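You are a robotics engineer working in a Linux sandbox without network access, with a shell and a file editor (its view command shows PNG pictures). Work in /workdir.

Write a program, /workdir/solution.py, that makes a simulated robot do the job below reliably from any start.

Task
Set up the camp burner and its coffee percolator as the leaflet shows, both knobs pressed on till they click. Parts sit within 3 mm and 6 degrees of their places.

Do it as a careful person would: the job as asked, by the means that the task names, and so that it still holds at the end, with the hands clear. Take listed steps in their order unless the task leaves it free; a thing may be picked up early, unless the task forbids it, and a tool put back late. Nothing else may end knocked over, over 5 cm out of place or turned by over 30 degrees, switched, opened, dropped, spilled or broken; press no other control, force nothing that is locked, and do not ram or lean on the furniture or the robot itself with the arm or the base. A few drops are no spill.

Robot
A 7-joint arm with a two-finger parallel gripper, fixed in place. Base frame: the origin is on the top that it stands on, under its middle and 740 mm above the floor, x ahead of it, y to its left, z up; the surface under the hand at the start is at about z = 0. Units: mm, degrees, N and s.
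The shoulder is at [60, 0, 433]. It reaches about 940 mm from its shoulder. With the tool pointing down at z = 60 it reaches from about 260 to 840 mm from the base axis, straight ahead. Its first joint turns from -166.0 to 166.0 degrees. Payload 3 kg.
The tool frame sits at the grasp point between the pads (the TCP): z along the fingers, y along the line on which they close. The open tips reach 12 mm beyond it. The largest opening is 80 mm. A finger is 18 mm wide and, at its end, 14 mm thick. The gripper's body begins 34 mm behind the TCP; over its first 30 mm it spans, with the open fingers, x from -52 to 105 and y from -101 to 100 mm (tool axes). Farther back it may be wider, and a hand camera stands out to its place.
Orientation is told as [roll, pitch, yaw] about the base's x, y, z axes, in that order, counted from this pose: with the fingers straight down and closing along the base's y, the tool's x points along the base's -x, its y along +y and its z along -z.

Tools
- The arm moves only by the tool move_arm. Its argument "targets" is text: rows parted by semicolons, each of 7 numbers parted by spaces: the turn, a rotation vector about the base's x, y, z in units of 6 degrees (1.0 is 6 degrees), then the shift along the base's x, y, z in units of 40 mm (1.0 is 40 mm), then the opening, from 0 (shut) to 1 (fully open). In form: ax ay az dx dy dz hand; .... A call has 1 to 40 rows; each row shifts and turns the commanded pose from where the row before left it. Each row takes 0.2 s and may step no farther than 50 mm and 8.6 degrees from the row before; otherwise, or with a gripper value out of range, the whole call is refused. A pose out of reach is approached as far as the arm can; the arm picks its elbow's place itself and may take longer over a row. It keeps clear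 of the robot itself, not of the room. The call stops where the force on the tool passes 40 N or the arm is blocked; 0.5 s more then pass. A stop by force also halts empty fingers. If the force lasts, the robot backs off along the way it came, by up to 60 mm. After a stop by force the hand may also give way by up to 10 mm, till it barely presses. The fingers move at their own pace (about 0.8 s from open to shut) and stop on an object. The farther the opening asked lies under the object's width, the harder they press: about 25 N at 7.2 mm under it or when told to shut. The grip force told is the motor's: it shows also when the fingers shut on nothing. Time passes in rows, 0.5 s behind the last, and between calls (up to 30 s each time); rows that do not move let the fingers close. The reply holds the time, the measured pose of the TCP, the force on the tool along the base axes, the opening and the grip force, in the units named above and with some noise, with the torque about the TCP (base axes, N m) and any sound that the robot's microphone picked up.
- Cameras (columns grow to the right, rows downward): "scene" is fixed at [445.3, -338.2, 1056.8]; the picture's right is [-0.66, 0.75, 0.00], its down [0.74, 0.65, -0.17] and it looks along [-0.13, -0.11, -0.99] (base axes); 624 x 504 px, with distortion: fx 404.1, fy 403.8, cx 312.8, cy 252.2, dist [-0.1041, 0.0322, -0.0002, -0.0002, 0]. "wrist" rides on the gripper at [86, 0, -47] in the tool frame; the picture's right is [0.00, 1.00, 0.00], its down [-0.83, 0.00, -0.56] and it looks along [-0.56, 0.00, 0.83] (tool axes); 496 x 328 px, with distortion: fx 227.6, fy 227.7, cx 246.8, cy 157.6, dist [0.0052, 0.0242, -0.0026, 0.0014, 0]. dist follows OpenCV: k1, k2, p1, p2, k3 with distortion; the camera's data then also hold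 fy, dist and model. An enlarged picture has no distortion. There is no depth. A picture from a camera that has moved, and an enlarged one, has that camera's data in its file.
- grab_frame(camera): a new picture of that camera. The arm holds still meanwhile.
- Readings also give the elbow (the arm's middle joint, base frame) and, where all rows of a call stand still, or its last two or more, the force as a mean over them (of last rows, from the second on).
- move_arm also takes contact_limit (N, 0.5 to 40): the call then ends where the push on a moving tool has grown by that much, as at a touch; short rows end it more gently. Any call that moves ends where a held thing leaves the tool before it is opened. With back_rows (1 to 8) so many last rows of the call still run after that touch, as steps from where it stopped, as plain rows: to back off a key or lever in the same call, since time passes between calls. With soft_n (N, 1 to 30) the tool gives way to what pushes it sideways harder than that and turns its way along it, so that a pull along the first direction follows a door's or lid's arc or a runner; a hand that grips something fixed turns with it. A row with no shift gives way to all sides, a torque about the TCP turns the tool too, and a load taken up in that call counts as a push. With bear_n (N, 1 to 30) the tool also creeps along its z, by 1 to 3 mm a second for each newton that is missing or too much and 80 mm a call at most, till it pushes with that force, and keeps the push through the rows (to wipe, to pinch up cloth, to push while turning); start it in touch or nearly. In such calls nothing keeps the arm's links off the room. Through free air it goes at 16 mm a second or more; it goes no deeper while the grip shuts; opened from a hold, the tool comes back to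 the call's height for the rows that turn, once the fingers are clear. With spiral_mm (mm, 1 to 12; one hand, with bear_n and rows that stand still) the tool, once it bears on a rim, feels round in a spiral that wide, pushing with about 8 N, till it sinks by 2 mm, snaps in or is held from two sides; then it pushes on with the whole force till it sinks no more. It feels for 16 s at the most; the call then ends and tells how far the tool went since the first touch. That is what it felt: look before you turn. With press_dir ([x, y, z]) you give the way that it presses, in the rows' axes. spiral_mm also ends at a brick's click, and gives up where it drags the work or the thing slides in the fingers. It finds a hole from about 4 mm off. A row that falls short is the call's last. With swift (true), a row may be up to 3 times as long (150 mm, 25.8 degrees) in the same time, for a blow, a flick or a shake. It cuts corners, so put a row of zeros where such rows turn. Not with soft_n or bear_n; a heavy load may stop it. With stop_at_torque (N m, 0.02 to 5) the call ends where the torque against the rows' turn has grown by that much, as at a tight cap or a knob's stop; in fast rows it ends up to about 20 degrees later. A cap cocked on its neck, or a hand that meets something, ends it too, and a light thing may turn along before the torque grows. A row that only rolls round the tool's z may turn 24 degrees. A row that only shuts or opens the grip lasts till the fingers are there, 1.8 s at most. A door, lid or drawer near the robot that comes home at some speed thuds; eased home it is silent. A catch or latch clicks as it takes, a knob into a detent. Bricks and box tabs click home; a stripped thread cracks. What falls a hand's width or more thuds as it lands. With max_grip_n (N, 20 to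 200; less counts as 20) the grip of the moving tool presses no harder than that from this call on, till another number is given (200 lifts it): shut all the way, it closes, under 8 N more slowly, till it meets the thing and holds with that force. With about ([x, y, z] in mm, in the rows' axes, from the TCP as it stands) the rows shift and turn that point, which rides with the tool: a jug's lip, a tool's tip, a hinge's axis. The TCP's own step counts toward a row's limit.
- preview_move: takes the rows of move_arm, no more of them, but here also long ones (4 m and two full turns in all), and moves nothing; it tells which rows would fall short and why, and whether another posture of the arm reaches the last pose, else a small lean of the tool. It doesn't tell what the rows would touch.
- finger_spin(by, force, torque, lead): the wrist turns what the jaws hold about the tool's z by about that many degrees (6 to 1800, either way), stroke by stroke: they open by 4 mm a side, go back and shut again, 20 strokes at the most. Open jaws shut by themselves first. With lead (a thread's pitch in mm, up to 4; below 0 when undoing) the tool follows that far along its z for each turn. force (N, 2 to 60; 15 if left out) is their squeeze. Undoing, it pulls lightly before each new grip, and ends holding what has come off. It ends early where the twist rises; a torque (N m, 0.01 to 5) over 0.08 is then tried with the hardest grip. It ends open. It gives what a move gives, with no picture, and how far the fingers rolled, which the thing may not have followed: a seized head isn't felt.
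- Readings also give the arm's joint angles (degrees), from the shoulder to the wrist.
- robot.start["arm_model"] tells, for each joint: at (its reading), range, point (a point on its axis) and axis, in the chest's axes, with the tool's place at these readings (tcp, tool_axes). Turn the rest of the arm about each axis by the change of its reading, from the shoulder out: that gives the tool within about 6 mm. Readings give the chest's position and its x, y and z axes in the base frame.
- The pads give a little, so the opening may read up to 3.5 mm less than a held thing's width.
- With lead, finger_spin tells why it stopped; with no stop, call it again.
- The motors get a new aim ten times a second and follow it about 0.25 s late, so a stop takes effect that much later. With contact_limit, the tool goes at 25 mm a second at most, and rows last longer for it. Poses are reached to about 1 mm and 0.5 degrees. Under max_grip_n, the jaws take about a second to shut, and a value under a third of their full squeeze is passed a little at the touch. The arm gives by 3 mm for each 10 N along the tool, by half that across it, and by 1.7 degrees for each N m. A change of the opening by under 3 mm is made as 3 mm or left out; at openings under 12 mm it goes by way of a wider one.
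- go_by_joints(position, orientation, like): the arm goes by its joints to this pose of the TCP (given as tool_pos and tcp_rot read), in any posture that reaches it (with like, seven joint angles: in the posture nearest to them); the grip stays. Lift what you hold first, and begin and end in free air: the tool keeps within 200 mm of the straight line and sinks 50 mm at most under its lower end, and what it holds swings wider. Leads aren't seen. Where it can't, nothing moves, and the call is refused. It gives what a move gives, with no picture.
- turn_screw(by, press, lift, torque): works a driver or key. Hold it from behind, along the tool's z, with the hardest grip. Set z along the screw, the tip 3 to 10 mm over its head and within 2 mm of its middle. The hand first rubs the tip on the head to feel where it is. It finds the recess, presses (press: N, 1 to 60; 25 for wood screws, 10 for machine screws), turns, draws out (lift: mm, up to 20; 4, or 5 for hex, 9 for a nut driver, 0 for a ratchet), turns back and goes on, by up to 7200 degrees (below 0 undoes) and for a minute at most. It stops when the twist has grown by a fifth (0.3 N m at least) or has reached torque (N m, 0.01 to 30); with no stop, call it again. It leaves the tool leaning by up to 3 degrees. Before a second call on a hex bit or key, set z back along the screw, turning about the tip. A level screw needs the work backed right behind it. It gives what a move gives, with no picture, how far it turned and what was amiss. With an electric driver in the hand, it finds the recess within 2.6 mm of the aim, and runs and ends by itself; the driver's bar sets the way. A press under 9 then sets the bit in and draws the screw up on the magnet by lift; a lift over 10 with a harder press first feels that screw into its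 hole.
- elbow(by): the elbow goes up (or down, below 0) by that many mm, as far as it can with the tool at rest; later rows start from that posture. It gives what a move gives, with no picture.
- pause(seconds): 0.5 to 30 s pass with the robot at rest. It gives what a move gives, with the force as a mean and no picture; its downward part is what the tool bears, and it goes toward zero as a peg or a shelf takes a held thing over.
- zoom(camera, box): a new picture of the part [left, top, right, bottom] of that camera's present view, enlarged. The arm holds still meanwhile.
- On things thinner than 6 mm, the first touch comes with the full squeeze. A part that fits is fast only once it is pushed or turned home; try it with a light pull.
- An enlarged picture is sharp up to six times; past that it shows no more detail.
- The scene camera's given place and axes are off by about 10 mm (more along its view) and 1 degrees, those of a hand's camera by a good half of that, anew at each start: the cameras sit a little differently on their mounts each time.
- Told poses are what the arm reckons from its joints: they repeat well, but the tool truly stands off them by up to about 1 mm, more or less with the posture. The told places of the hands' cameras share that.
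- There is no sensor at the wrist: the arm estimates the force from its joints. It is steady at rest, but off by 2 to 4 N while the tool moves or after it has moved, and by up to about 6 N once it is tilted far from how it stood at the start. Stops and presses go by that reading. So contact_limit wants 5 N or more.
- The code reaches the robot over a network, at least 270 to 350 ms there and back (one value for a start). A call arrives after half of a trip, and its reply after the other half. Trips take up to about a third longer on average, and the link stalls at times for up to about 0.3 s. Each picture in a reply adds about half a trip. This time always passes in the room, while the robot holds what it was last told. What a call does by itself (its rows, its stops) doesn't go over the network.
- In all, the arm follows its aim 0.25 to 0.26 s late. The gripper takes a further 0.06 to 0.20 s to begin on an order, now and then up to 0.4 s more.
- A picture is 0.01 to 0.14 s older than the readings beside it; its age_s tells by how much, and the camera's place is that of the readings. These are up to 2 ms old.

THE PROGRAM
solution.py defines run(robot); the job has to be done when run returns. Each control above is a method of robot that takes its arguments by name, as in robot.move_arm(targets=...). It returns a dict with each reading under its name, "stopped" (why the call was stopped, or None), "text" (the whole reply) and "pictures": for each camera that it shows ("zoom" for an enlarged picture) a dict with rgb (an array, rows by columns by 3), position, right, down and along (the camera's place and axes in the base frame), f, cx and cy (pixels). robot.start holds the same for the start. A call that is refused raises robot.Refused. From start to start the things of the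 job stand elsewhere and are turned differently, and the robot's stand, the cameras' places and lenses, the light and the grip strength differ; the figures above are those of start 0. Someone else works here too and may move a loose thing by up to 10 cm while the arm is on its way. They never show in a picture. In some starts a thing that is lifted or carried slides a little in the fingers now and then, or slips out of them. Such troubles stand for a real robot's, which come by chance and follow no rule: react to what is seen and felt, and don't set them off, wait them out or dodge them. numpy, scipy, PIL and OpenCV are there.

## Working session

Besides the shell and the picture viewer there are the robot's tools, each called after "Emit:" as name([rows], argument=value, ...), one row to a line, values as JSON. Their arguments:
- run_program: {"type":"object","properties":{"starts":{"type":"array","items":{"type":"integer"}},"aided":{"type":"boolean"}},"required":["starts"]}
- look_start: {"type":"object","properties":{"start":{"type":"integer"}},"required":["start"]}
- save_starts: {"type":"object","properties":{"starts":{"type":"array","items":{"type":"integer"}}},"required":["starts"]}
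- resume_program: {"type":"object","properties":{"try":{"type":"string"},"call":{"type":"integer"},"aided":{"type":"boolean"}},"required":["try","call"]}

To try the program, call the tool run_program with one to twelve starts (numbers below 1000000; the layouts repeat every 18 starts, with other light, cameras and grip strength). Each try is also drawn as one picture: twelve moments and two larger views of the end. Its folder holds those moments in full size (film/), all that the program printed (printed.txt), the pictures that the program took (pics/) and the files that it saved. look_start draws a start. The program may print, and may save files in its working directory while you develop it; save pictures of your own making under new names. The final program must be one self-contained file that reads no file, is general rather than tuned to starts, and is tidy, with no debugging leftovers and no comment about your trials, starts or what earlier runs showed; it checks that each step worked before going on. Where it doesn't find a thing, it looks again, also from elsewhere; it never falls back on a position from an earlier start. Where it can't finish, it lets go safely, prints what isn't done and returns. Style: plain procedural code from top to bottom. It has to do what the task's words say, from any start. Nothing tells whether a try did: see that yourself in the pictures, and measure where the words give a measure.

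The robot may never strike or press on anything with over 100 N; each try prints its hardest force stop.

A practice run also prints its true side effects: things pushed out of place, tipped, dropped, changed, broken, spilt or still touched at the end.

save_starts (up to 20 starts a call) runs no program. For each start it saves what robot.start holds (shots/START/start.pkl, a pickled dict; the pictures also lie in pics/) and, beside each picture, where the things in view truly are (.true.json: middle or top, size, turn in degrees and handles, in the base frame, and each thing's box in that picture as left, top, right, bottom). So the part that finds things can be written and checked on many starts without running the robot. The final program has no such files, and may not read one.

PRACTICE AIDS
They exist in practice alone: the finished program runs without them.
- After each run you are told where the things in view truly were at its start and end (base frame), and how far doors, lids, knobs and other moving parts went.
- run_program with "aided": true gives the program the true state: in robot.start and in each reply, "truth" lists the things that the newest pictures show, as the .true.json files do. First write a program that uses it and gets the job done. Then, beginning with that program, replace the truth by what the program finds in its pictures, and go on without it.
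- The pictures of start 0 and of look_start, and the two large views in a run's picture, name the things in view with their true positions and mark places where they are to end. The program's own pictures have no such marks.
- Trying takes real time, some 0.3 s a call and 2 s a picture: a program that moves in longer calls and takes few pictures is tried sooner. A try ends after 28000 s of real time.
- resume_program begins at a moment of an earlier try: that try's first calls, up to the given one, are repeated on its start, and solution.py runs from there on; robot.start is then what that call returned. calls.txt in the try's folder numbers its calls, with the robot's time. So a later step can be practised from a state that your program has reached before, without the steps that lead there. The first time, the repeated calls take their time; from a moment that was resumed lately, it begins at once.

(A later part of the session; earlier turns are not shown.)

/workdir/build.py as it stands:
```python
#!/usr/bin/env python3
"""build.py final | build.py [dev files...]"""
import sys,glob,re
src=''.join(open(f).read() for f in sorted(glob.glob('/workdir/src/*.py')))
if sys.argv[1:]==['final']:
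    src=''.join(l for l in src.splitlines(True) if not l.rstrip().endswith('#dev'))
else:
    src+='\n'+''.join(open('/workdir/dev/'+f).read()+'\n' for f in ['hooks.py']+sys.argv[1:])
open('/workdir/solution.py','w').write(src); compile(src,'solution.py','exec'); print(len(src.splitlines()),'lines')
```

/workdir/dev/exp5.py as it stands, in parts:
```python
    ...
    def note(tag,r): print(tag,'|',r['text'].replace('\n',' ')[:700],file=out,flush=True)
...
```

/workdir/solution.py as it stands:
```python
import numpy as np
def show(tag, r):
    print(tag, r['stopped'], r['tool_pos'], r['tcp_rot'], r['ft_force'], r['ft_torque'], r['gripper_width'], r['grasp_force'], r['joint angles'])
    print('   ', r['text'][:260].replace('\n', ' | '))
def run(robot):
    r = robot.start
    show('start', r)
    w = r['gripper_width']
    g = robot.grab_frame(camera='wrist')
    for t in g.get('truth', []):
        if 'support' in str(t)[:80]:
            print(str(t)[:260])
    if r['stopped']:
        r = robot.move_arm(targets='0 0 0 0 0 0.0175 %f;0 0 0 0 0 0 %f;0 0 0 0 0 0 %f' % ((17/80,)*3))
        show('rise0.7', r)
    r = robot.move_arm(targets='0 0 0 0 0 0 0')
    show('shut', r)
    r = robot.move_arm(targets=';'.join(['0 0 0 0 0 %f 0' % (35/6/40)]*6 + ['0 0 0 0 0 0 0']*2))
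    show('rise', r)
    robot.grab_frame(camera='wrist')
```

Emit:
resume_program(try="069_start177", call=179, aided=true)

```text
start 177: the program ran to its end; ended at 378 s after 4 calls; force stops 0; side effects: none; picture: runs/073_start177/film.png
truly, at the start (base frame, mm): camp burner middle [487.0, -193.0, 24.0], turned 130.0 degrees; burner head middle [801.0, -303.0, 21.0], turned 124.0 degrees; burner cap middle [568.0, -297.0, 16.0], turned -79.0 degrees; pot support middle [713.0, -219.0, 35.0], turned 131.0 degrees; pot support middle [675.0, -251.0, 35.0], turned 131.0 degrees; pot support middle [637.0, -284.0, 35.0], turned 131.0 degrees; coffee pot middle [289.0, -121.0, 68.0], turned 166.0 degrees; pump stem middle [578.0, -461.0, 64.0], turned -60.0 degrees; coffee basket middle [237.0, 22.0, 27.0], turned 136.0 degrees; spreader plate middle [315.0, 133.0, 14.0], turned -160.0 degrees; pot lid middle [436.0, -2.0, 19.0], turned 94.0 degrees; gas knob middle [742.0, -410.0, 16.0], turned -129.0 degrees; lid knob middle [514.0, -361.0, 19.0], turned -149.0 degrees; burner board middle [675.0, -328.0, 12.0], turned 131.0 degrees; percolator leaflet middle [309.0, -471.0, 133.0], turned 130.0 degrees; coffee pot board middle [306.0, -39.0, 4.0], turned 136.0 degrees
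truly, at the end (base frame, mm): camp burner middle [487.0, -193.0, 24.0], turned 130.0 degrees; burner head middle [473.0, -204.0, 48.0], turned -106.0 degrees; burner cap middle [473.0, -205.0, 63.0], turned 50.0 degrees; pot support middle [716.0, -221.0, 37.0], turned 131.0 degrees; pot support middle [514.0, -219.0, 61.0], turned -20.0 degrees; pot support middle [441.0, -233.0, 61.0], turned -140.0 degrees; coffee pot middle [289.0, -121.0, 68.0], turned 166.0 degrees; pump stem middle [578.0, -461.0, 64.0], turned -60.0 degrees; coffee basket middle [237.0, 22.0, 27.0], turned 136.0 degrees; spreader plate middle [315.0, 133.0, 14.0], turned -160.0 degrees; pot lid middle [436.0, -2.0, 19.0], turned 94.0 degrees; gas knob middle [543.0, -147.0, 34.0], turned 120.0 degrees; lid knob middle [514.0, -361.0, 19.0], turned -149.0 degrees; burner board middle [675.0, -327.0, 12.0], turned 131.0 degrees; coffee pot board middle [306.0, -39.0, 4.0], turned 136.0 degrees
start None [709.0, -212.6, 54.2] [-0.3, 9.9, -49.5] [-1.2, 0.0, 0.1] [-0.11, -0.21, -0.08] 17.0 0.0 [-6.3, 63.1, -16.4, 77.8, 25.7, 51.8, 16.4]
    time: 373.3 | tool_pos: [709.0, -212.6, 54.2] | tcp_rot: [-0.3, 9.9, -49.5] | ft_force: [-1.2, 0.0, 0.1] | ft_torque: [-0.11, -0.21, -0.08] | gripper_width: 17.0 | grasp_force: 0.0 | joint angles: [-6.3, 63.1, -16.4, 77.8, 25.7, 51.8, 16.4] | elbow: [372.8, -57.9, 505.0] | join
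{'name': 'pot support', 'centre': [713.0, -218.0, 35.0], 'size': [31.0, 4.0, 54.0], 'yaw': 131.0, 'tilt': 0, 'foot_top_z': [8.0, 62.0]}
{'name': 'pot support', 'centre': [514.0, -219.0, 61.0], 'size': [31.0, 4.0, 54.0], 'yaw': -20.0, 'tilt': 0, 'foot_top_z': [34.0, 88.0]}
{'name': 'pot support', 'centre': [441.0, -233.0, 61.0], 'size': [31.0, 4.0, 54.0], 'yaw': -140.0, 'tilt': 0, 'foot_top_z': [34.0, 88.0]}
shut None [708.4, -212.6, 53.6] [0.1, 9.8, -49.4] [-0.1, -0.5, 0.2] [-0.11, -0.03, -0.07] 4.1 36.4 [-6.5, 62.9, -16.2, 78.2, 26.0, 51.2, 16.0]
    time: 375.3 | tool_pos: [708.4, -212.6, 53.6] | tcp_rot: [0.1, 9.8, -49.4] | ft_force: [-0.1, -0.5, 0.2] | mean force: [0.29, -0.14, 0.27] | ft_torque: [-0.11, -0.03, -0.07] | gripper_width: 4.1 | grasp_force: 36.4 | joint angles: [-6.5, 62.9, -16.2, 78.2, 26.0, 51.2, 16.0] | e
rise stopped in row 7: the held thing left the tool; the commanded pose is now the measured one [708.4, -212.6, 88.4] [0.2, 9.7, -49.4] [-2.6, -1.0, 0.0] [-0.09, -0.26, 0.16] 0.0 27.7 [-5.8, 58.4, -17.0, 81.1, 25.3, 52.9, 16.2]
    time: 377.3 | tool_pos: [708.4, -212.6, 88.4] | tcp_rot: [0.2, 9.7, -49.4] | ft_force: [-2.6, -1.0, 0.0] | ft_torque: [-0.09, -0.26, 0.16] | gripper_width: 0.0 | grasp_force: 27.7 | joint angles: [-5.8, 58.4, -17.0, 81.1, 25.3, 52.9, 16.2] | elbow: [366.0, -54.9, 532.1] | joint
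```

```bash
cd /workdir && ./build.py final; awk 'NR>=186 && NR<=330 {printf "%s:%s:%s ", $1,$2,substr($4,1,4)} END{print ""}' runs/069_start177/calls.txt; wc -l runs/069_start177/calls.txt; ls runs/069_start177/film runs/069_start177/pics | head -40; cat tmp/seq.py
```

```text
2005 lines
186:386.0:grab 187:416.5:zoom 188:427.9:zoom 189:438.8:zoom 190:451.7:move 191:453.9:move 192:454.2:zoom 193:458.6:move 194:460.8:move 195:461.2:zoom 196:468.5:move 197:470.8:move 198:471.1:zoom 199:502.9:move 200:505.2:move 201:505.5:zoom 202:509.8:move 203:512.1:move 204:512.4:zoom 205:519.9:move 206:522.2:move 207:522.5:zoom 208:551.5:move 209:553.7:move 210:554.0:zoom 211:558.3:move 212:560.6:move 213:560.9:zoom 214:568.2:move 215:570.5:move 216:570.8:zoom 217:598.6:move 218:600.8:move 219:601.2:zoom 220:605.5:move 221:607.8:move 222:608.1:zoom 223:616.0:move 224:618.3:move 225:618.6:zoom 226:645.8:move 227:648.1:move 228:648.4:grab 229:649.0:zoom 230:653.8:move 231:656.0:move 232:656.4:prev 233:656.7:zoom 234:658.4:move 235:660.1:move 236:661.7:move 237:663.0:move 238:665.4:move 239:669.3:move 240:671.5:move 241:671.9:zoom 242:672.6:zoom 243:674.5:move 244:676.0:move 245:677.4:move 246:679.4:move 247:680.7:move 248:683.5:move 249:683.8:zoom 250:686.6:move 251:688.9:move 252:689.2:grab 253:690.0:zoom 254:701.3:move 255:703.5:move 256:703.9:prev 257:704.2:zoom 258:710.1:move 259:711.8:move 260:713.4:move 261:714.9:move 262:717.3:move 263:720.5:move 264:722.7:move 265:723.0:zoom 266:726.8:zoom 267:728.7:move 268:730.5:move 269:732.0:move 270:733.4:move 271:734.6:move 272:737.5:move 273:739.1:move 274:742.7:move 275:745.0:move 276:745.3:zoom 277:749.7:move 278:752.0:move 279:752.3:zoom 280:756.7:move 281:759.0:move 282:759.3:zoom 283:769.9:move 284:772.1:move 285:772.5:grab 286:773.0:zoom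 287:778.2:move 288:780.4:move 289:780.8:prev 290:781.1:zoom 291:783.9:move 292:785.6:move 293:787.2:move 294:788.9:move 295:791.3:move 296:796.5:move 297:798.7:move 298:799.0:zoom 299:799.7:zoom 300:801.6:move 301:808.5:move 302:809.9:move 303:811.6:move 304:812.9:move 305:815.7:move 306:816.0:zoom 307:820.8:move 308:823.0:move 309:823.4:grab 310:823.9:zoom 311:829.4:move 312:831.6:move 313:832.0:prev 314:832.3:zoom 315:835.0:move 316:836.7:move 317:838.5:move 318:839.8:move 319:842.2:move 320:849.1:move 321:851.3:move 322:851.6:zoom 323:852.6:zoom 324:853.2:zoom 325:855.2:move 326:856.7:move 327:858.1:move 328:862.5:move 329:863.7:move 330:866.5:move 
462 runs/069_start177/calls.txt
runs/069_start177/film:
00_0s.png
01_29s.png
02_84s.png
03_113s.png
04_169s.png
05_216s.png
06_313s.png
07_417s.png
08_646s.png
09_799s.png
10_1045s.png
11_1152s.png

runs/069_start177/pics:
000_scene.json
000_scene.png
000_wrist.json
000_wrist.png
005_wrist.json
005_wrist.png
006_zoom.json
006_zoom.png
010_wrist.json
010_wrist.png
011_zoom.json
011_zoom.png
015_zoom.json
015_zoom.png
020_zoom.json
020_zoom.png
024_zoom.json
024_zoom.png
028_wrist.json
028_wrist.png
029_zoom.json
029_zoom.png
031_zoom.json
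031_zoom.png
033_zoom.json
import cv2,glob,os,sys,numpy as np
run,a,b,cols=sys.argv[1],int(sys.argv[2]),int(sys.argv[3]),int(sys.argv[4]); w=1280//cols; h=w*2//3
fs=[f for f in sorted(glob.glob(f'/workdir/runs/{run}/pics/*.png'),key=lambda f:int(os.path.basename(f).split('_')[0])) if not os.path.basename(f).startswith('000')]
calls=[l.split() for l in open(f'/workdir/runs/{run}/calls.txt') if 'zoom' in l or 'grab' in l]
ims=[cv2.putText(cv2.resize(cv2.imread(f),(w,h),interpolation=cv2.INTER_AREA),'p%d c%s %s'%(i+1,c[0],c[1][:-2]),(3,14),0,0.5,(255,0,255),2) for i,(f,c) in enumerate(zip(fs,calls)) if a<=i+1<=b]
ims+=[ims[0]*0]*(-len(ims)%cols); cv2.imwrite('/workdir/tmp/m.png',np.vstack([np.hstack(ims[i:i+cols]) for i in range(0,len(ims),cols)])); print(len(fs),len(calls))
```

```bash
cd /workdir && cat src/e_find.py
```

```text
# ---------------------------------------------------------------- looking round

def choose(tools, costs):
    """The given tool poses that the arm can take in free air, the cheapest first."""
    joints, miss = solve(tools)
    tools, joints, costs = tools[miss < 0.5], joints[miss < 0.5], costs[miss < 0.5]
    if not len(tools):
        return tools
    room = free_room(tools, joints)
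    costs = costs + strain(joints) + 0.15 * np.linalg.norm(joints - S.joints, axis=1) + 10 / np.maximum(room, 1)
    return tools[[index for index in np.argsort(costs) if room[index] > 12]]


def look_at(target, span, toward=(0, 0, -1), side=None):
    """Points the hand camera at a place from so far, along a direction and with its picture's right to a side."""
    tools = np.array([turn(z=yaw) @ DOWN @ turn(y=pitch)
                      for yaw in range(0, 360, 15) for pitch in (34, 22, 10, -2, -12)])
    cameras = tools @ S.mount
    tools[:, :3, 3] = target - span * cameras[:, :3, 2] - cameras[:, :3, 3]
    costs = 4 * np.linalg.norm(cameras[:, :3, 2] - unit(np.array(toward, float)), axis=1)
    if side is not None:
        costs += 2 * np.linalg.norm(cameras[:, :3, 0] - side, axis=1)
    return any(travel(tool) for tool in choose(tools, costs)[:3])


def calibrate(views):
    """Finds how the hand camera sits on its mount, and the burner's pose, from views of the burner."""
    slack = np.diag(np.square([0.3, 0.3, 0.3, 0.1, 0.1, 0.1]))
    for reach in (24, 4.5, 0):
        burner, sightings = S.things['burner'], []
        for view in views:
            steps = np.arange(-reach, reach + 1, 1.5)
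            offsets = lattice(steps, steps, steps[::3]) @ camera(view)[:3, :3].T
            start = shift(*offsets[sweep(view, 'burner', burner, offsets, 1.5).argmax()]) @ burner
            starts = [start @ turn(z=yaw) for yaw in (np.arange(-6, 6.1, 1.5) if reach else [0])]
            pose, quality, information = match([view], 'burner', starts, 1, [9, 9, 9, 0.7, 0.7, 4])
            if quality > 0.5:
                weight = np.linalg.inv(np.linalg.inv(information + 1e-6 * np.eye(6)) + slack)
                sightings.append((camera(view), pose, np.linalg.cholesky(weight).T))
        if len(sightings) < 3:
            return False

        def misfit(x):
            stands, mount = moved(burner, x[:6]), moved(np.eye(4), x[6:])
            errors = [weight @ difference(eye @ np.linalg.inv(eye @ mount) @ stands, pose)
                      for eye, pose, weight in sightings]
            return np.concatenate(errors + [stands[2, [0, 1, 3]] / [0.003, 0.003, 1], x[6:] / [15, 15, 15, 1, 1, 1]])

        x = least_squares(misfit, np.zeros(12), loss='soft_l1').x
        S.things['burner'] = upright(moved(burner, x[:6]))
        S.mount_error = S.mount_error @ moved(np.eye(4), x[6:])
    note('mount', difference(np.eye(4), S.mount_error).round(2), 'misfit', np.abs(misfit(x)).max().round(1))  #dev
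    return np.median(np.abs(misfit(x))) < 1.5


def colour_cast(view, burner):
    """How the camera and the light tint the grey mat round the burner."""
    mat = apply(burner, np.vstack([circle(radius, 0, 4) for radius in (80, 85)]))
    mat = mat[in_sight(view, 'burner', burner, mat)]
    colours = np.stack([sample(view, view.rgb[..., channel], mat) + 1.0 for channel in range(3)], 1)
    return np.median(colours / colours.mean(1, keepdims=True), 0)


def start_up(robot):
    S.robot, S.held, S.grip, S.clicked, S.built = robot, None, None, False, ['burner']
    S.aim, S.opening, S.tight = shift(z=-1e4), 80.0, False
    S.sought, S.fallen, S.refuted, S.pushed = list(FINDING_ORDER), {}, [], []
    read_arm(robot.start)
    take_readings(robot.start)
    S.mount = np.linalg.inv(S.tool) @ told_camera(robot.start['pictures']['wrist'])
    S.mount_error, S.cast = np.eye(4), np.ones(3)


def find_burner(around):
    """Looks for the burner near a place; returns an enlarged view of it and its pose, or None."""
    for offset in [np.zeros(3), *circle(130, 0, 200)[::2]]:
        if look_at(around + offset, 460):
            for _, pose in likely_poses(snapshot(), 'burner')[:2]:
                view = close_up(skin_of('burner', pose), 25)
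                starts = [pose @ turn(z=yaw) for yaw in (0, -4, 4)]
                pose, quality, _ = match([view], 'burner', starts, 6, [9, 9, 9, 1, 1, 4])
                note('burner %.2f %.2f' % (quality, likeness(view, 'burner', pose, quality)))  #dev
                if likeness(view, 'burner', pose, quality) > 0.55:
                    return view, upright(pose)
    return None


def get_bearings():
    """Finds the burner and the leaflet, and gauges the hand camera on the way; False if that fails."""
    scene = told_camera(S.robot.start['pictures']['scene'])
    S.middle = scene[:3, 3] - scene[:3, 2] * scene[2, 3] / scene[2, 2]
    glide(shift(z=max(0, 390 - S.tool[2, 3])) @ S.tool, 20)
    found = find_burner(S.middle)
    if found is None:
        return False
    views, burner, overviews = [found[0]], found[1], []
    S.things['burner'], S.middle, S.cast = burner, burner[:3, 3] * [1, 1, 0], colour_cast(*found)
    note('cast', S.cast.round(2))  #dev
    for side in (1, -1):
        if look_at(S.middle, 460, side=side * burner[:3, 1]):
            overviews.append(snapshot())
            views.append(close_up(skin_of('burner', burner), 25))
            break
    for angle in range(0, 720, 100):
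        side = (burner @ turn(z=angle))[:3, 1]
        if look_at(apply(burner, (0, 0, 48)), 235, side=side):
            views.append(close_up(skin_of('burner', burner), 25))
        if len(views) >= 5 and calibrate(views):
            break
    else:
        return False
    S.middle = S.things['burner'][:3, 3] * [1, 1, 0]
    for side in (1, -1, 1):
        score, pose = leaflet_pose(overviews or [snapshot()])
        note('leaflet %.2f' % score)  #dev
        if score > 0.125:
            break
        if look_at(S.middle, 520, side=side * burner[:3, 1]):
            overviews.append(snapshot())
    askew = (heading(S.things['burner']) - heading(pose) + 90) % 180 - 90
    S.things['leaflet'], S.table = pose, shift(*S.middle) @ turn(z=heading(pose) + np.clip(askew / 2, -10, 10))
    return score > 0.08


FINDING_ORDER = ('pot', 'lid', 'full rack', 'gas knob', 'lid knob', 'burner head', 'basket', 'spreader plate',
                 'pump stem', 'burner cap')
# Places to look from, along the row of things and toward the leaflet.
STATIONS = [(230, 0, 0), (-230, 0, 0), (0, 0, 0), (310, -70, 0), (-310, -70, 0), (160, -110, 0), (-160, -110, 0),
            (290, 70, 0), (-290, 70, 0)]


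def remember(name, pose):
    if name == 'full rack':
        S.things.update({support: pose @ holder for support, holder in HOLDERS.items()})
    S.things[name.replace('full ', '')] = pose
    S.sought.remove(name)
    S.fallen.pop(name, None)


def lose(name, guess):
    """Forgets a part's pose, and notes a guess at it, near which it may now lie any way up."""
    note('LOSE', name, middle_of(name, guess).round())  #dev
    S.things.pop(name, None)
    S.sought.append(name)
    S.fallen[name] = guess
    S.refuted = []


def is_ring(name, middle):
    """Whether what seems to be the lid knob is where the rack's wooden ring stands."""
    return (name == 'lid knob' and 'rack' in S.things
            and np.linalg.norm(middle - middle_of('rack', S.things['rack'] @ RING)) < 10)


def recognise(view, name, pose, least):
    """Adds a thing to the known ones if an enlarged view shows it near a pose."""
    pose, score = measure_loose(view, name, pose)
    note('  seen', name, '%.2f' % score, error(name, pose))  #dev
    if score > least:
        remember(name, pose)


def locate(name, guess, around=0):
    """Looks from three sides, and adds a fallen part to the known things if it lies as guessed or so far off."""
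    middle = middle_of(name, guess)
    if name not in S.sought or is_ring(name, middle) or any(np.linalg.norm(middle - other) < 12 for other in S.refuted):
        return
    size, box = SIZES[kind(name)], np.vstack([np.eye(3), -np.eye(3)])
    views = [close_up(middle + (size + 18 + around) * box, 0) for angle in (0, 120, 240)
             if look_at(middle, 230 + 1.3 * size, turn(z=angle)[:3, :3] @ (1, 0, -1.8))]
    for step in [np.zeros(3), *circle(around, 0, 99)[:8 * around]] if len(views) > 1 else []:
        pose, score = measure_any_way(views, name, shift(*step) @ guess)
        note('located', name, '%.2f' % score, (middle + step).round(), error(name, pose))  #dev
        if score > 0.45 and not is_ring(name, middle_of(name, pose)):
            remember(name, pose)
            return
    if len(S.sought) == 1:
        S.refuted.append(middle)


def scan(view, least=0.55, hopeful=0.33):
    """Looks more closely at the places of a wide view where a sought thing may be."""
    sightings = []
    for name in list(S.sought):
        for score, pose in likely_poses(view, name)[:3]:
            if score > hopeful and name in S.sought:
                note(' zoom for', name, '%.2f' % score)  #dev
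                near = close_up(skin_of(name, pose), 75 if name == 'full rack' else 30)
                if name in S.fallen:
                    sightings += [(name, pose)] * int(measure_any_way([near], name, pose)[1] > least - 0.15)
                else:
                    for _, pose in [(score, pose)] if name == 'full rack' else likely_poses(near, name)[:1]:
                        recognise(near, name, pose, least)
    for name, pose in sightings:
        locate(name, pose)


def search():
    """Looks where parts have fallen, then from place to place, until every part is known.

    In the last round, a part that is still missing may lie any way up.
    """
    for name, guess in list(S.fallen.items()):
        if name in S.sought and look_at(middle_of(name, guess) * [1, 1, 0], 380):
            scan(snapshot())
        locate(name, guess, 28)
    for least, hopeful, span in ((0.57, 0.42, 420), (0.5, 0.3, 350), (0.5, 0.3, 480)):
        for place in apply(S.table, STATIONS):
            if S.sought and look_at(place * [1, 1, 0], span):
                scan(snapshot(), least, hopeful)
        if span == 350:
            S.fallen = {name: S.fallen.get(name, shift(*S.middle)) for name in S.sought if name != 'full rack'}


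def look_again(name, least=0.45):
    """Measures a loose part anew in an enlarged view, or forgets it if it has gone from its place."""
    known = S.things[name]
    pose, score = measure_loose(close_up(skin_of(name, known), 15), name, known)
    note('look', name, '%.2f' % score, error(name, pose))  #dev
    if score > least * (0.6 if name in HOLDERS or astray(known) else 1):
        S.things[name] = pose
    else:
        lose(name, known)
    return name in S.things


def review(view):
    """Checks that the loose parts in a wide view are still in their places."""
    for name in SEATS:
        if name in S.things and name not in S.built and share_in_sight(view, name, S.things[name]) > 0.9:
            pose, quality, _ = fit([view], name, S.things[name], [2, 2, 1, 1, 1, 1], 3)
            if likeness(view, name, pose, quality) < 0.3:
                look_again(name, 0.35)


def inspect(name):
    """Looks down on a part and its neighbours, and searches for what has gone; returns the view, or None."""
    for _ in range(3):
        if name not in S.things:
            search()
        if name not in S.things or not any(look_at(S.things[name][:3, 3], span) for span in (330, 400)):
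            return None
        view, known = snapshot(), set(S.things)
        review(view)
        if name in S.things:
            look_again(name)
        gone = known - set(S.things)
        scan(view)
        if not gone:
            break
        search()
    return view if name in S.things else None
```

View /workdir/runs/069_start177/film.png

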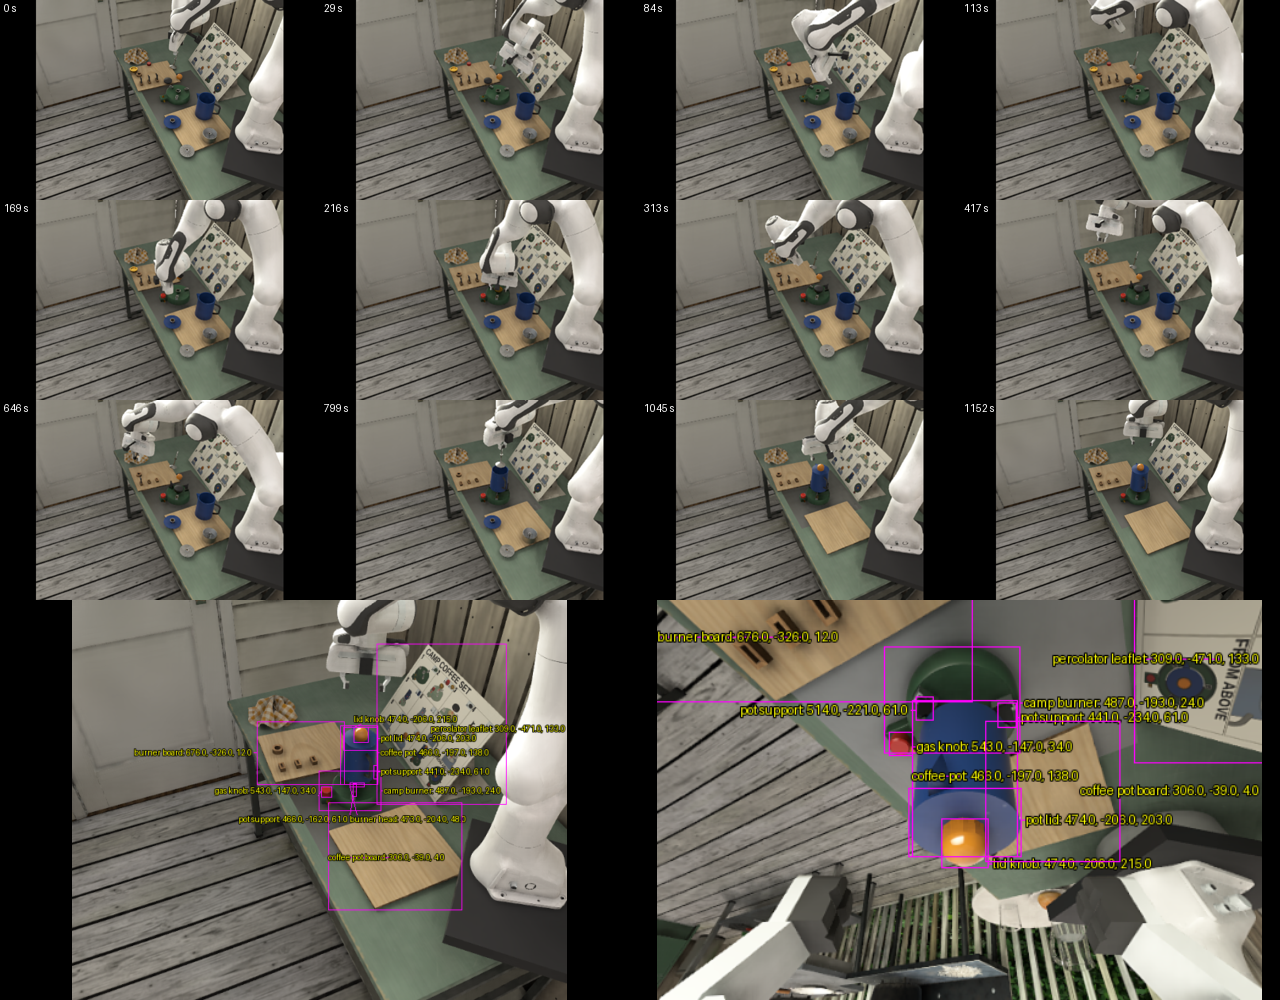

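```bash
cd /workdir && awk 'NR<186 || NR>330 {printf "%s:%s:%s ", $1,$2,substr($4,1,1)} END{print ""}' runs/069_start177/calls.txt; ls runs/069_start177/pics | grep png | tr '\n' ' ' | sed 's/.png//g'
```

```text
1:1.9:m 2:4.0:m 3:6.2:m 4:6.6:g 5:8.8:z 6:11.8:m 7:14.0:m 8:14.4:g 9:14.9:z 10:17.3:m 11:19.6:m 12:19.9:z 13:29.0:m 14:30.0:m 15:32.3:m 16:32.6:z 17:36.3:m 18:38.5:m 19:38.9:z 20:52.9:m 21:55.1:m 22:55.5:g 23:59.6:z 24:69.5:z 25:77.3:z 26:79.4:z 27:81.9:z 28:83.8:z 29:85.4:z 30:87.8:z 31:91.2:z 32:96.5:m 33:98.8:m 34:99.1:g 35:105.9:z 36:107.2:z 37:108.2:z 38:109.9:z 39:112.7:z 40:115.0:m 41:117.3:m 42:117.6:g 43:118.3:z 44:123.6:m 45:125.8:m 46:126.2:p 47:126.5:z 48:128.6:m 49:130.3:m 50:131.9:m 51:133.4:m 52:135.8:m 53:141.6:m 54:143.8:m 55:144.2:z 56:144.9:z 57:146.6:m 58:148.0:m 59:149.4:m 60:151.3:m 61:152.5:m 62:155.4:m 63:155.7:z 64:158.2:m 65:159.9:m 66:161.6:m 67:163.0:m 68:164.5:m 69:165.9:m 70:168.6:m 71:168.9:z 72:173.1:m 73:175.3:m 74:175.7:g 75:176.3:z 76:177.1:z 77:182.4:m 78:184.7:m 79:185.1:p 80:185.4:z 81:187.6:m 82:189.2:m 83:190.8:m 84:193.2:m 85:195.6:m 86:204.2:m 87:206.5:m 88:206.8:z 89:207.8:z 90:209.4:m 91:210.9:m 92:212.3:m 93:214.5:m 94:215.9:m 95:218.8:m 96:219.1:z 97:222.1:m 98:224.4:m 99:224.7:g 100:225.4:z 101:232.4:m 102:234.6:m 103:235.0:p 104:235.3:z 105:237.5:m 106:239.2:m 107:240.8:m 108:242.7:m 109:245.2:m 110:249.9:m 111:252.1:m 112:252.5:z 113:253.3:z 114:255.0:m 115:256.6:m 116:258.1:m 117:260.0:m 118:261.2:m 119:264.0:m 120:264.4:z 121:267.0:m 122:269.2:m 123:269.6:g 124:270.2:z 125:278.9:m 126:281.1:m 127:281.5:p 128:281.8:z 129:283.6:m 130:285.3:m 131:286.9:m 132:288.3:m 133:290.8:m 134:294.9:m 135:297.2:m 136:297.5:z 137:298.2:z 138:300.0:m 139:301.4:m 140:302.9:m 141:305.0:m 142:306.2:m 143:309.0:m 144:309.4:z 145:313.1:m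 146:315.4:m 147:315.7:g 148:316.4:z 149:321.3:m 150:323.5:m 151:323.9:p 152:324.2:z 153:326.1:m 154:327.7:m 155:329.4:m 156:330.8:m 157:333.2:m 158:338.6:m 159:340.8:m 160:341.1:z 161:341.9:z 162:343.6:m 163:345.1:m 164:346.5:m 165:348.6:m 166:349.9:m 167:352.7:m 168:353.0:z 169:356.5:m 170:358.8:m 171:359.1:g 172:359.7:z 173:365.2:m 174:367.5:m 175:367.8:p 176:368.2:z 177:370.0:m 178:371.7:m 179:373.3:m 180:374.7:m 181:376.8:m 182:378.2:m 183:381.0:m 184:383.4:m 185:385.7:m 331:866.9:z 332:871.8:m 333:874.1:m 334:874.4:g 335:875.0:z 336:879.9:m 337:882.1:m 338:882.5:p 339:882.8:z 340:884.9:m 341:886.6:m 342:888.2:m 343:889.6:m 344:892.1:m 345:899.9:m 346:902.2:m 347:902.5:z 348:903.4:z 349:905.4:m 350:907.1:m 351:908.5:m 352:910.9:m 353:912.1:m 354:914.9:m 355:915.2:z 356:918.2:m 357:920.4:m 358:920.8:g 359:921.4:z 360:928.2:m 361:930.5:m 362:930.8:p 363:931.1:z 364:933.9:m 365:935.5:m 366:937.2:m 367:938.6:m 368:941.1:m 369:947.0:m 370:949.2:m 371:949.5:z 372:950.4:z 373:952.1:m 374:953.6:m 375:955.1:m 376:957.4:m 377:960.2:m 378:962.6:m 379:964.9:m 380:965.2:z 381:966.2:z 382:968.2:m 383:969.6:m 384:971.1:m 385:973.0:m 386:974.4:m 387:977.3:m 388:977.6:z 389:979.8:m 390:982.1:m 391:982.4:g 392:983.0:z 393:992.5:m 394:994.8:m 395:995.1:p 396:995.5:z 397:997.9:m 398:999.5:m 399:1001.2:m 400:1003.2:m 401:1005.6:m 402:1012.2:m 403:1014.5:m 404:1014.8:z 405:1015.5:z 406:1017.4:m 407:1018.9:m 408:1020.3:m 409:1022.2:m 410:1023.5:m 411:1026.3:m 412:1026.6:z 413:1029.1:m 414:1030.8:m 415:1032.5:m 416:1033.9:m 417:1035.5:m 418:1037.0:m 419:1038.9:m 420:1040.3:m 421:1043.0:m 422:1043.3:z 423:1045.4:m 424:1048.4:m 425:1050.6:m 426:1051.0:z 427:1055.5:m 428:1057.8:m 429:1058.1:z 430:1062.6:m 431:1064.9:m 432:1065.2:z 433:1086.6:m 434:1088.8:m 435:1091.3:m 436:1093.2:m 437:1093.5:z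 438:1094.9:m 439:1096.1:m 440:1097.3:m 441:1099.2:m 442:1102.4:m 443:1104.2:m 444:1104.6:z 445:1106.7:m 446:1108.2:m 447:1110.0:m 448:1110.3:z 449:1111.9:m 450:1115.0:m 451:1116.6:m 452:1119.6:m 453:1121.9:m 454:1122.2:z 455:1126.6:m 456:1128.9:m 457:1129.2:z 458:1133.7:m 459:1135.9:m 460:1136.3:z 461:1147.8:z 462:1151.5:m 
000_scene 000_wrist 005_wrist 006_zoom 010_wrist 011_zoom 015_zoom 020_zoom 024_zoom 028_wrist 029_zoom 031_zoom 033_zoom 035_zoom 036_zoom 037_zoom 039_zoom 040_zoom 041_zoom 046_wrist 047_zoom 049_zoom 050_zoom 051_zoom 052_zoom 056_wrist 057_zoom 062_zoom 072_zoom 073_zoom 081_zoom 091_zoom 094_wrist 095_zoom 096_zoom 101_zoom 111_zoom 112_zoom 120_zoom 123_wrist 124_zoom 129_zoom 138_zoom 139_zoom 147_zoom 150_wrist 151_zoom 156_zoom 165_zoom 166_zoom 173_zoom 177_wrist 178_zoom 182_zoom 191_zoom 192_zoom 200_zoom 203_wrist 204_zoom 209_zoom 219_wrist 220_zoom 222_zoom 223_zoom 227_zoom 230_zoom 234_zoom 238_zoom 241_zoom 244_zoom 248_zoom 251_zoom 254_zoom 258_zoom 261_zoom 264_zoom 268_wrist 269_zoom 273_zoom 281_zoom 282_zoom 290_zoom 293_wrist 294_zoom 298_zoom 307_zoom 308_zoom 318_zoom 321_zoom 325_zoom 328_wrist 329_zoom 333_zoom 342_zoom 343_zoom 350_zoom 353_wrist 354_zoom 358_zoom 367_zoom 368_zoom 369_zoom 376_zoom 379_wrist 380_zoom 384_zoom 393_zoom 394_zoom 401_zoom 404_wrist 405_zoom 409_zoom 418_zoom 419_zoom 427_zoom 428_zoom 435_zoom 438_wrist 439_zoom 444_zoom 452_zoom 453_zoom 460_zoom 470_zoom 475_zoom 478_zoom 481_zoom 486_zoom 494_zoom 498_zoom 504_zoom 507_zoom 510_zoom 511_zoom 
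```

```bash
cd /workdir; ./build.py final; grep -c "#dev\|note(\|truth\|open(" solution.py; awk 'length>120' solution.py | wc -l; python3 -m pyflakes solution.py 2>&1 | head; python3 - <<'EOF'
import ast,re
src=open('/workdir/solution.py').read()
t=ast.parse(src)
names=[]
for n in t.body:
    if isinstance(n,ast.FunctionDef): names.append(n.name)
    elif isinstance(n,ast.Assign):
        for x in ast.walk(n.targets[0]):
            if isinstance(x,ast.Name): names.append(x.id)
    elif isinstance(n,(ast.Import,ast.ImportFrom)):
        names+=[(a.asname or a.name) for a in n.names]
print([n for n in names if len(re.findall(r'\b'+n+r'\b',src))<2])
import importlib.util
sp=importlib.util.spec_from_file_location('s','/workdir/solution.py'); m=importlib.util.module_from_spec(sp); sp.loader.exec_module(m); print('ok')
EOF
cp solution.py tmp/solution_v11_final.py; head -30 solution.py
```

```text
2005 lines
0
0
python3.13: No module named pyflakes
[]
ok
"""Sets up the camp burner and its percolator.

Every thing is found by matching the edges of its shape in the hand camera's pictures.
Poses are 4 x 4 matrices in mm; a part's frame has its origin in the middle of its foot.
"""
from itertools import chain
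from types import SimpleNamespace

import cv2
import numpy as np
from scipy.optimize import least_squares
from scipy.spatial import Delaunay, cKDTree
from scipy.spatial.transform import Rotation

S = SimpleNamespace()


# ---------------------------------------------------------------- geometry

def turn(x=0.0, y=0.0, z=0.0):
    pose = np.eye(4)
    pose[:3, :3] = Rotation.from_rotvec(np.radians([x, y, z])).as_matrix()
    return pose


def shift(x=0.0, y=0.0, z=0.0):
    pose = np.eye(4)
    pose[:3, 3] = x, y, z
    return pose
```

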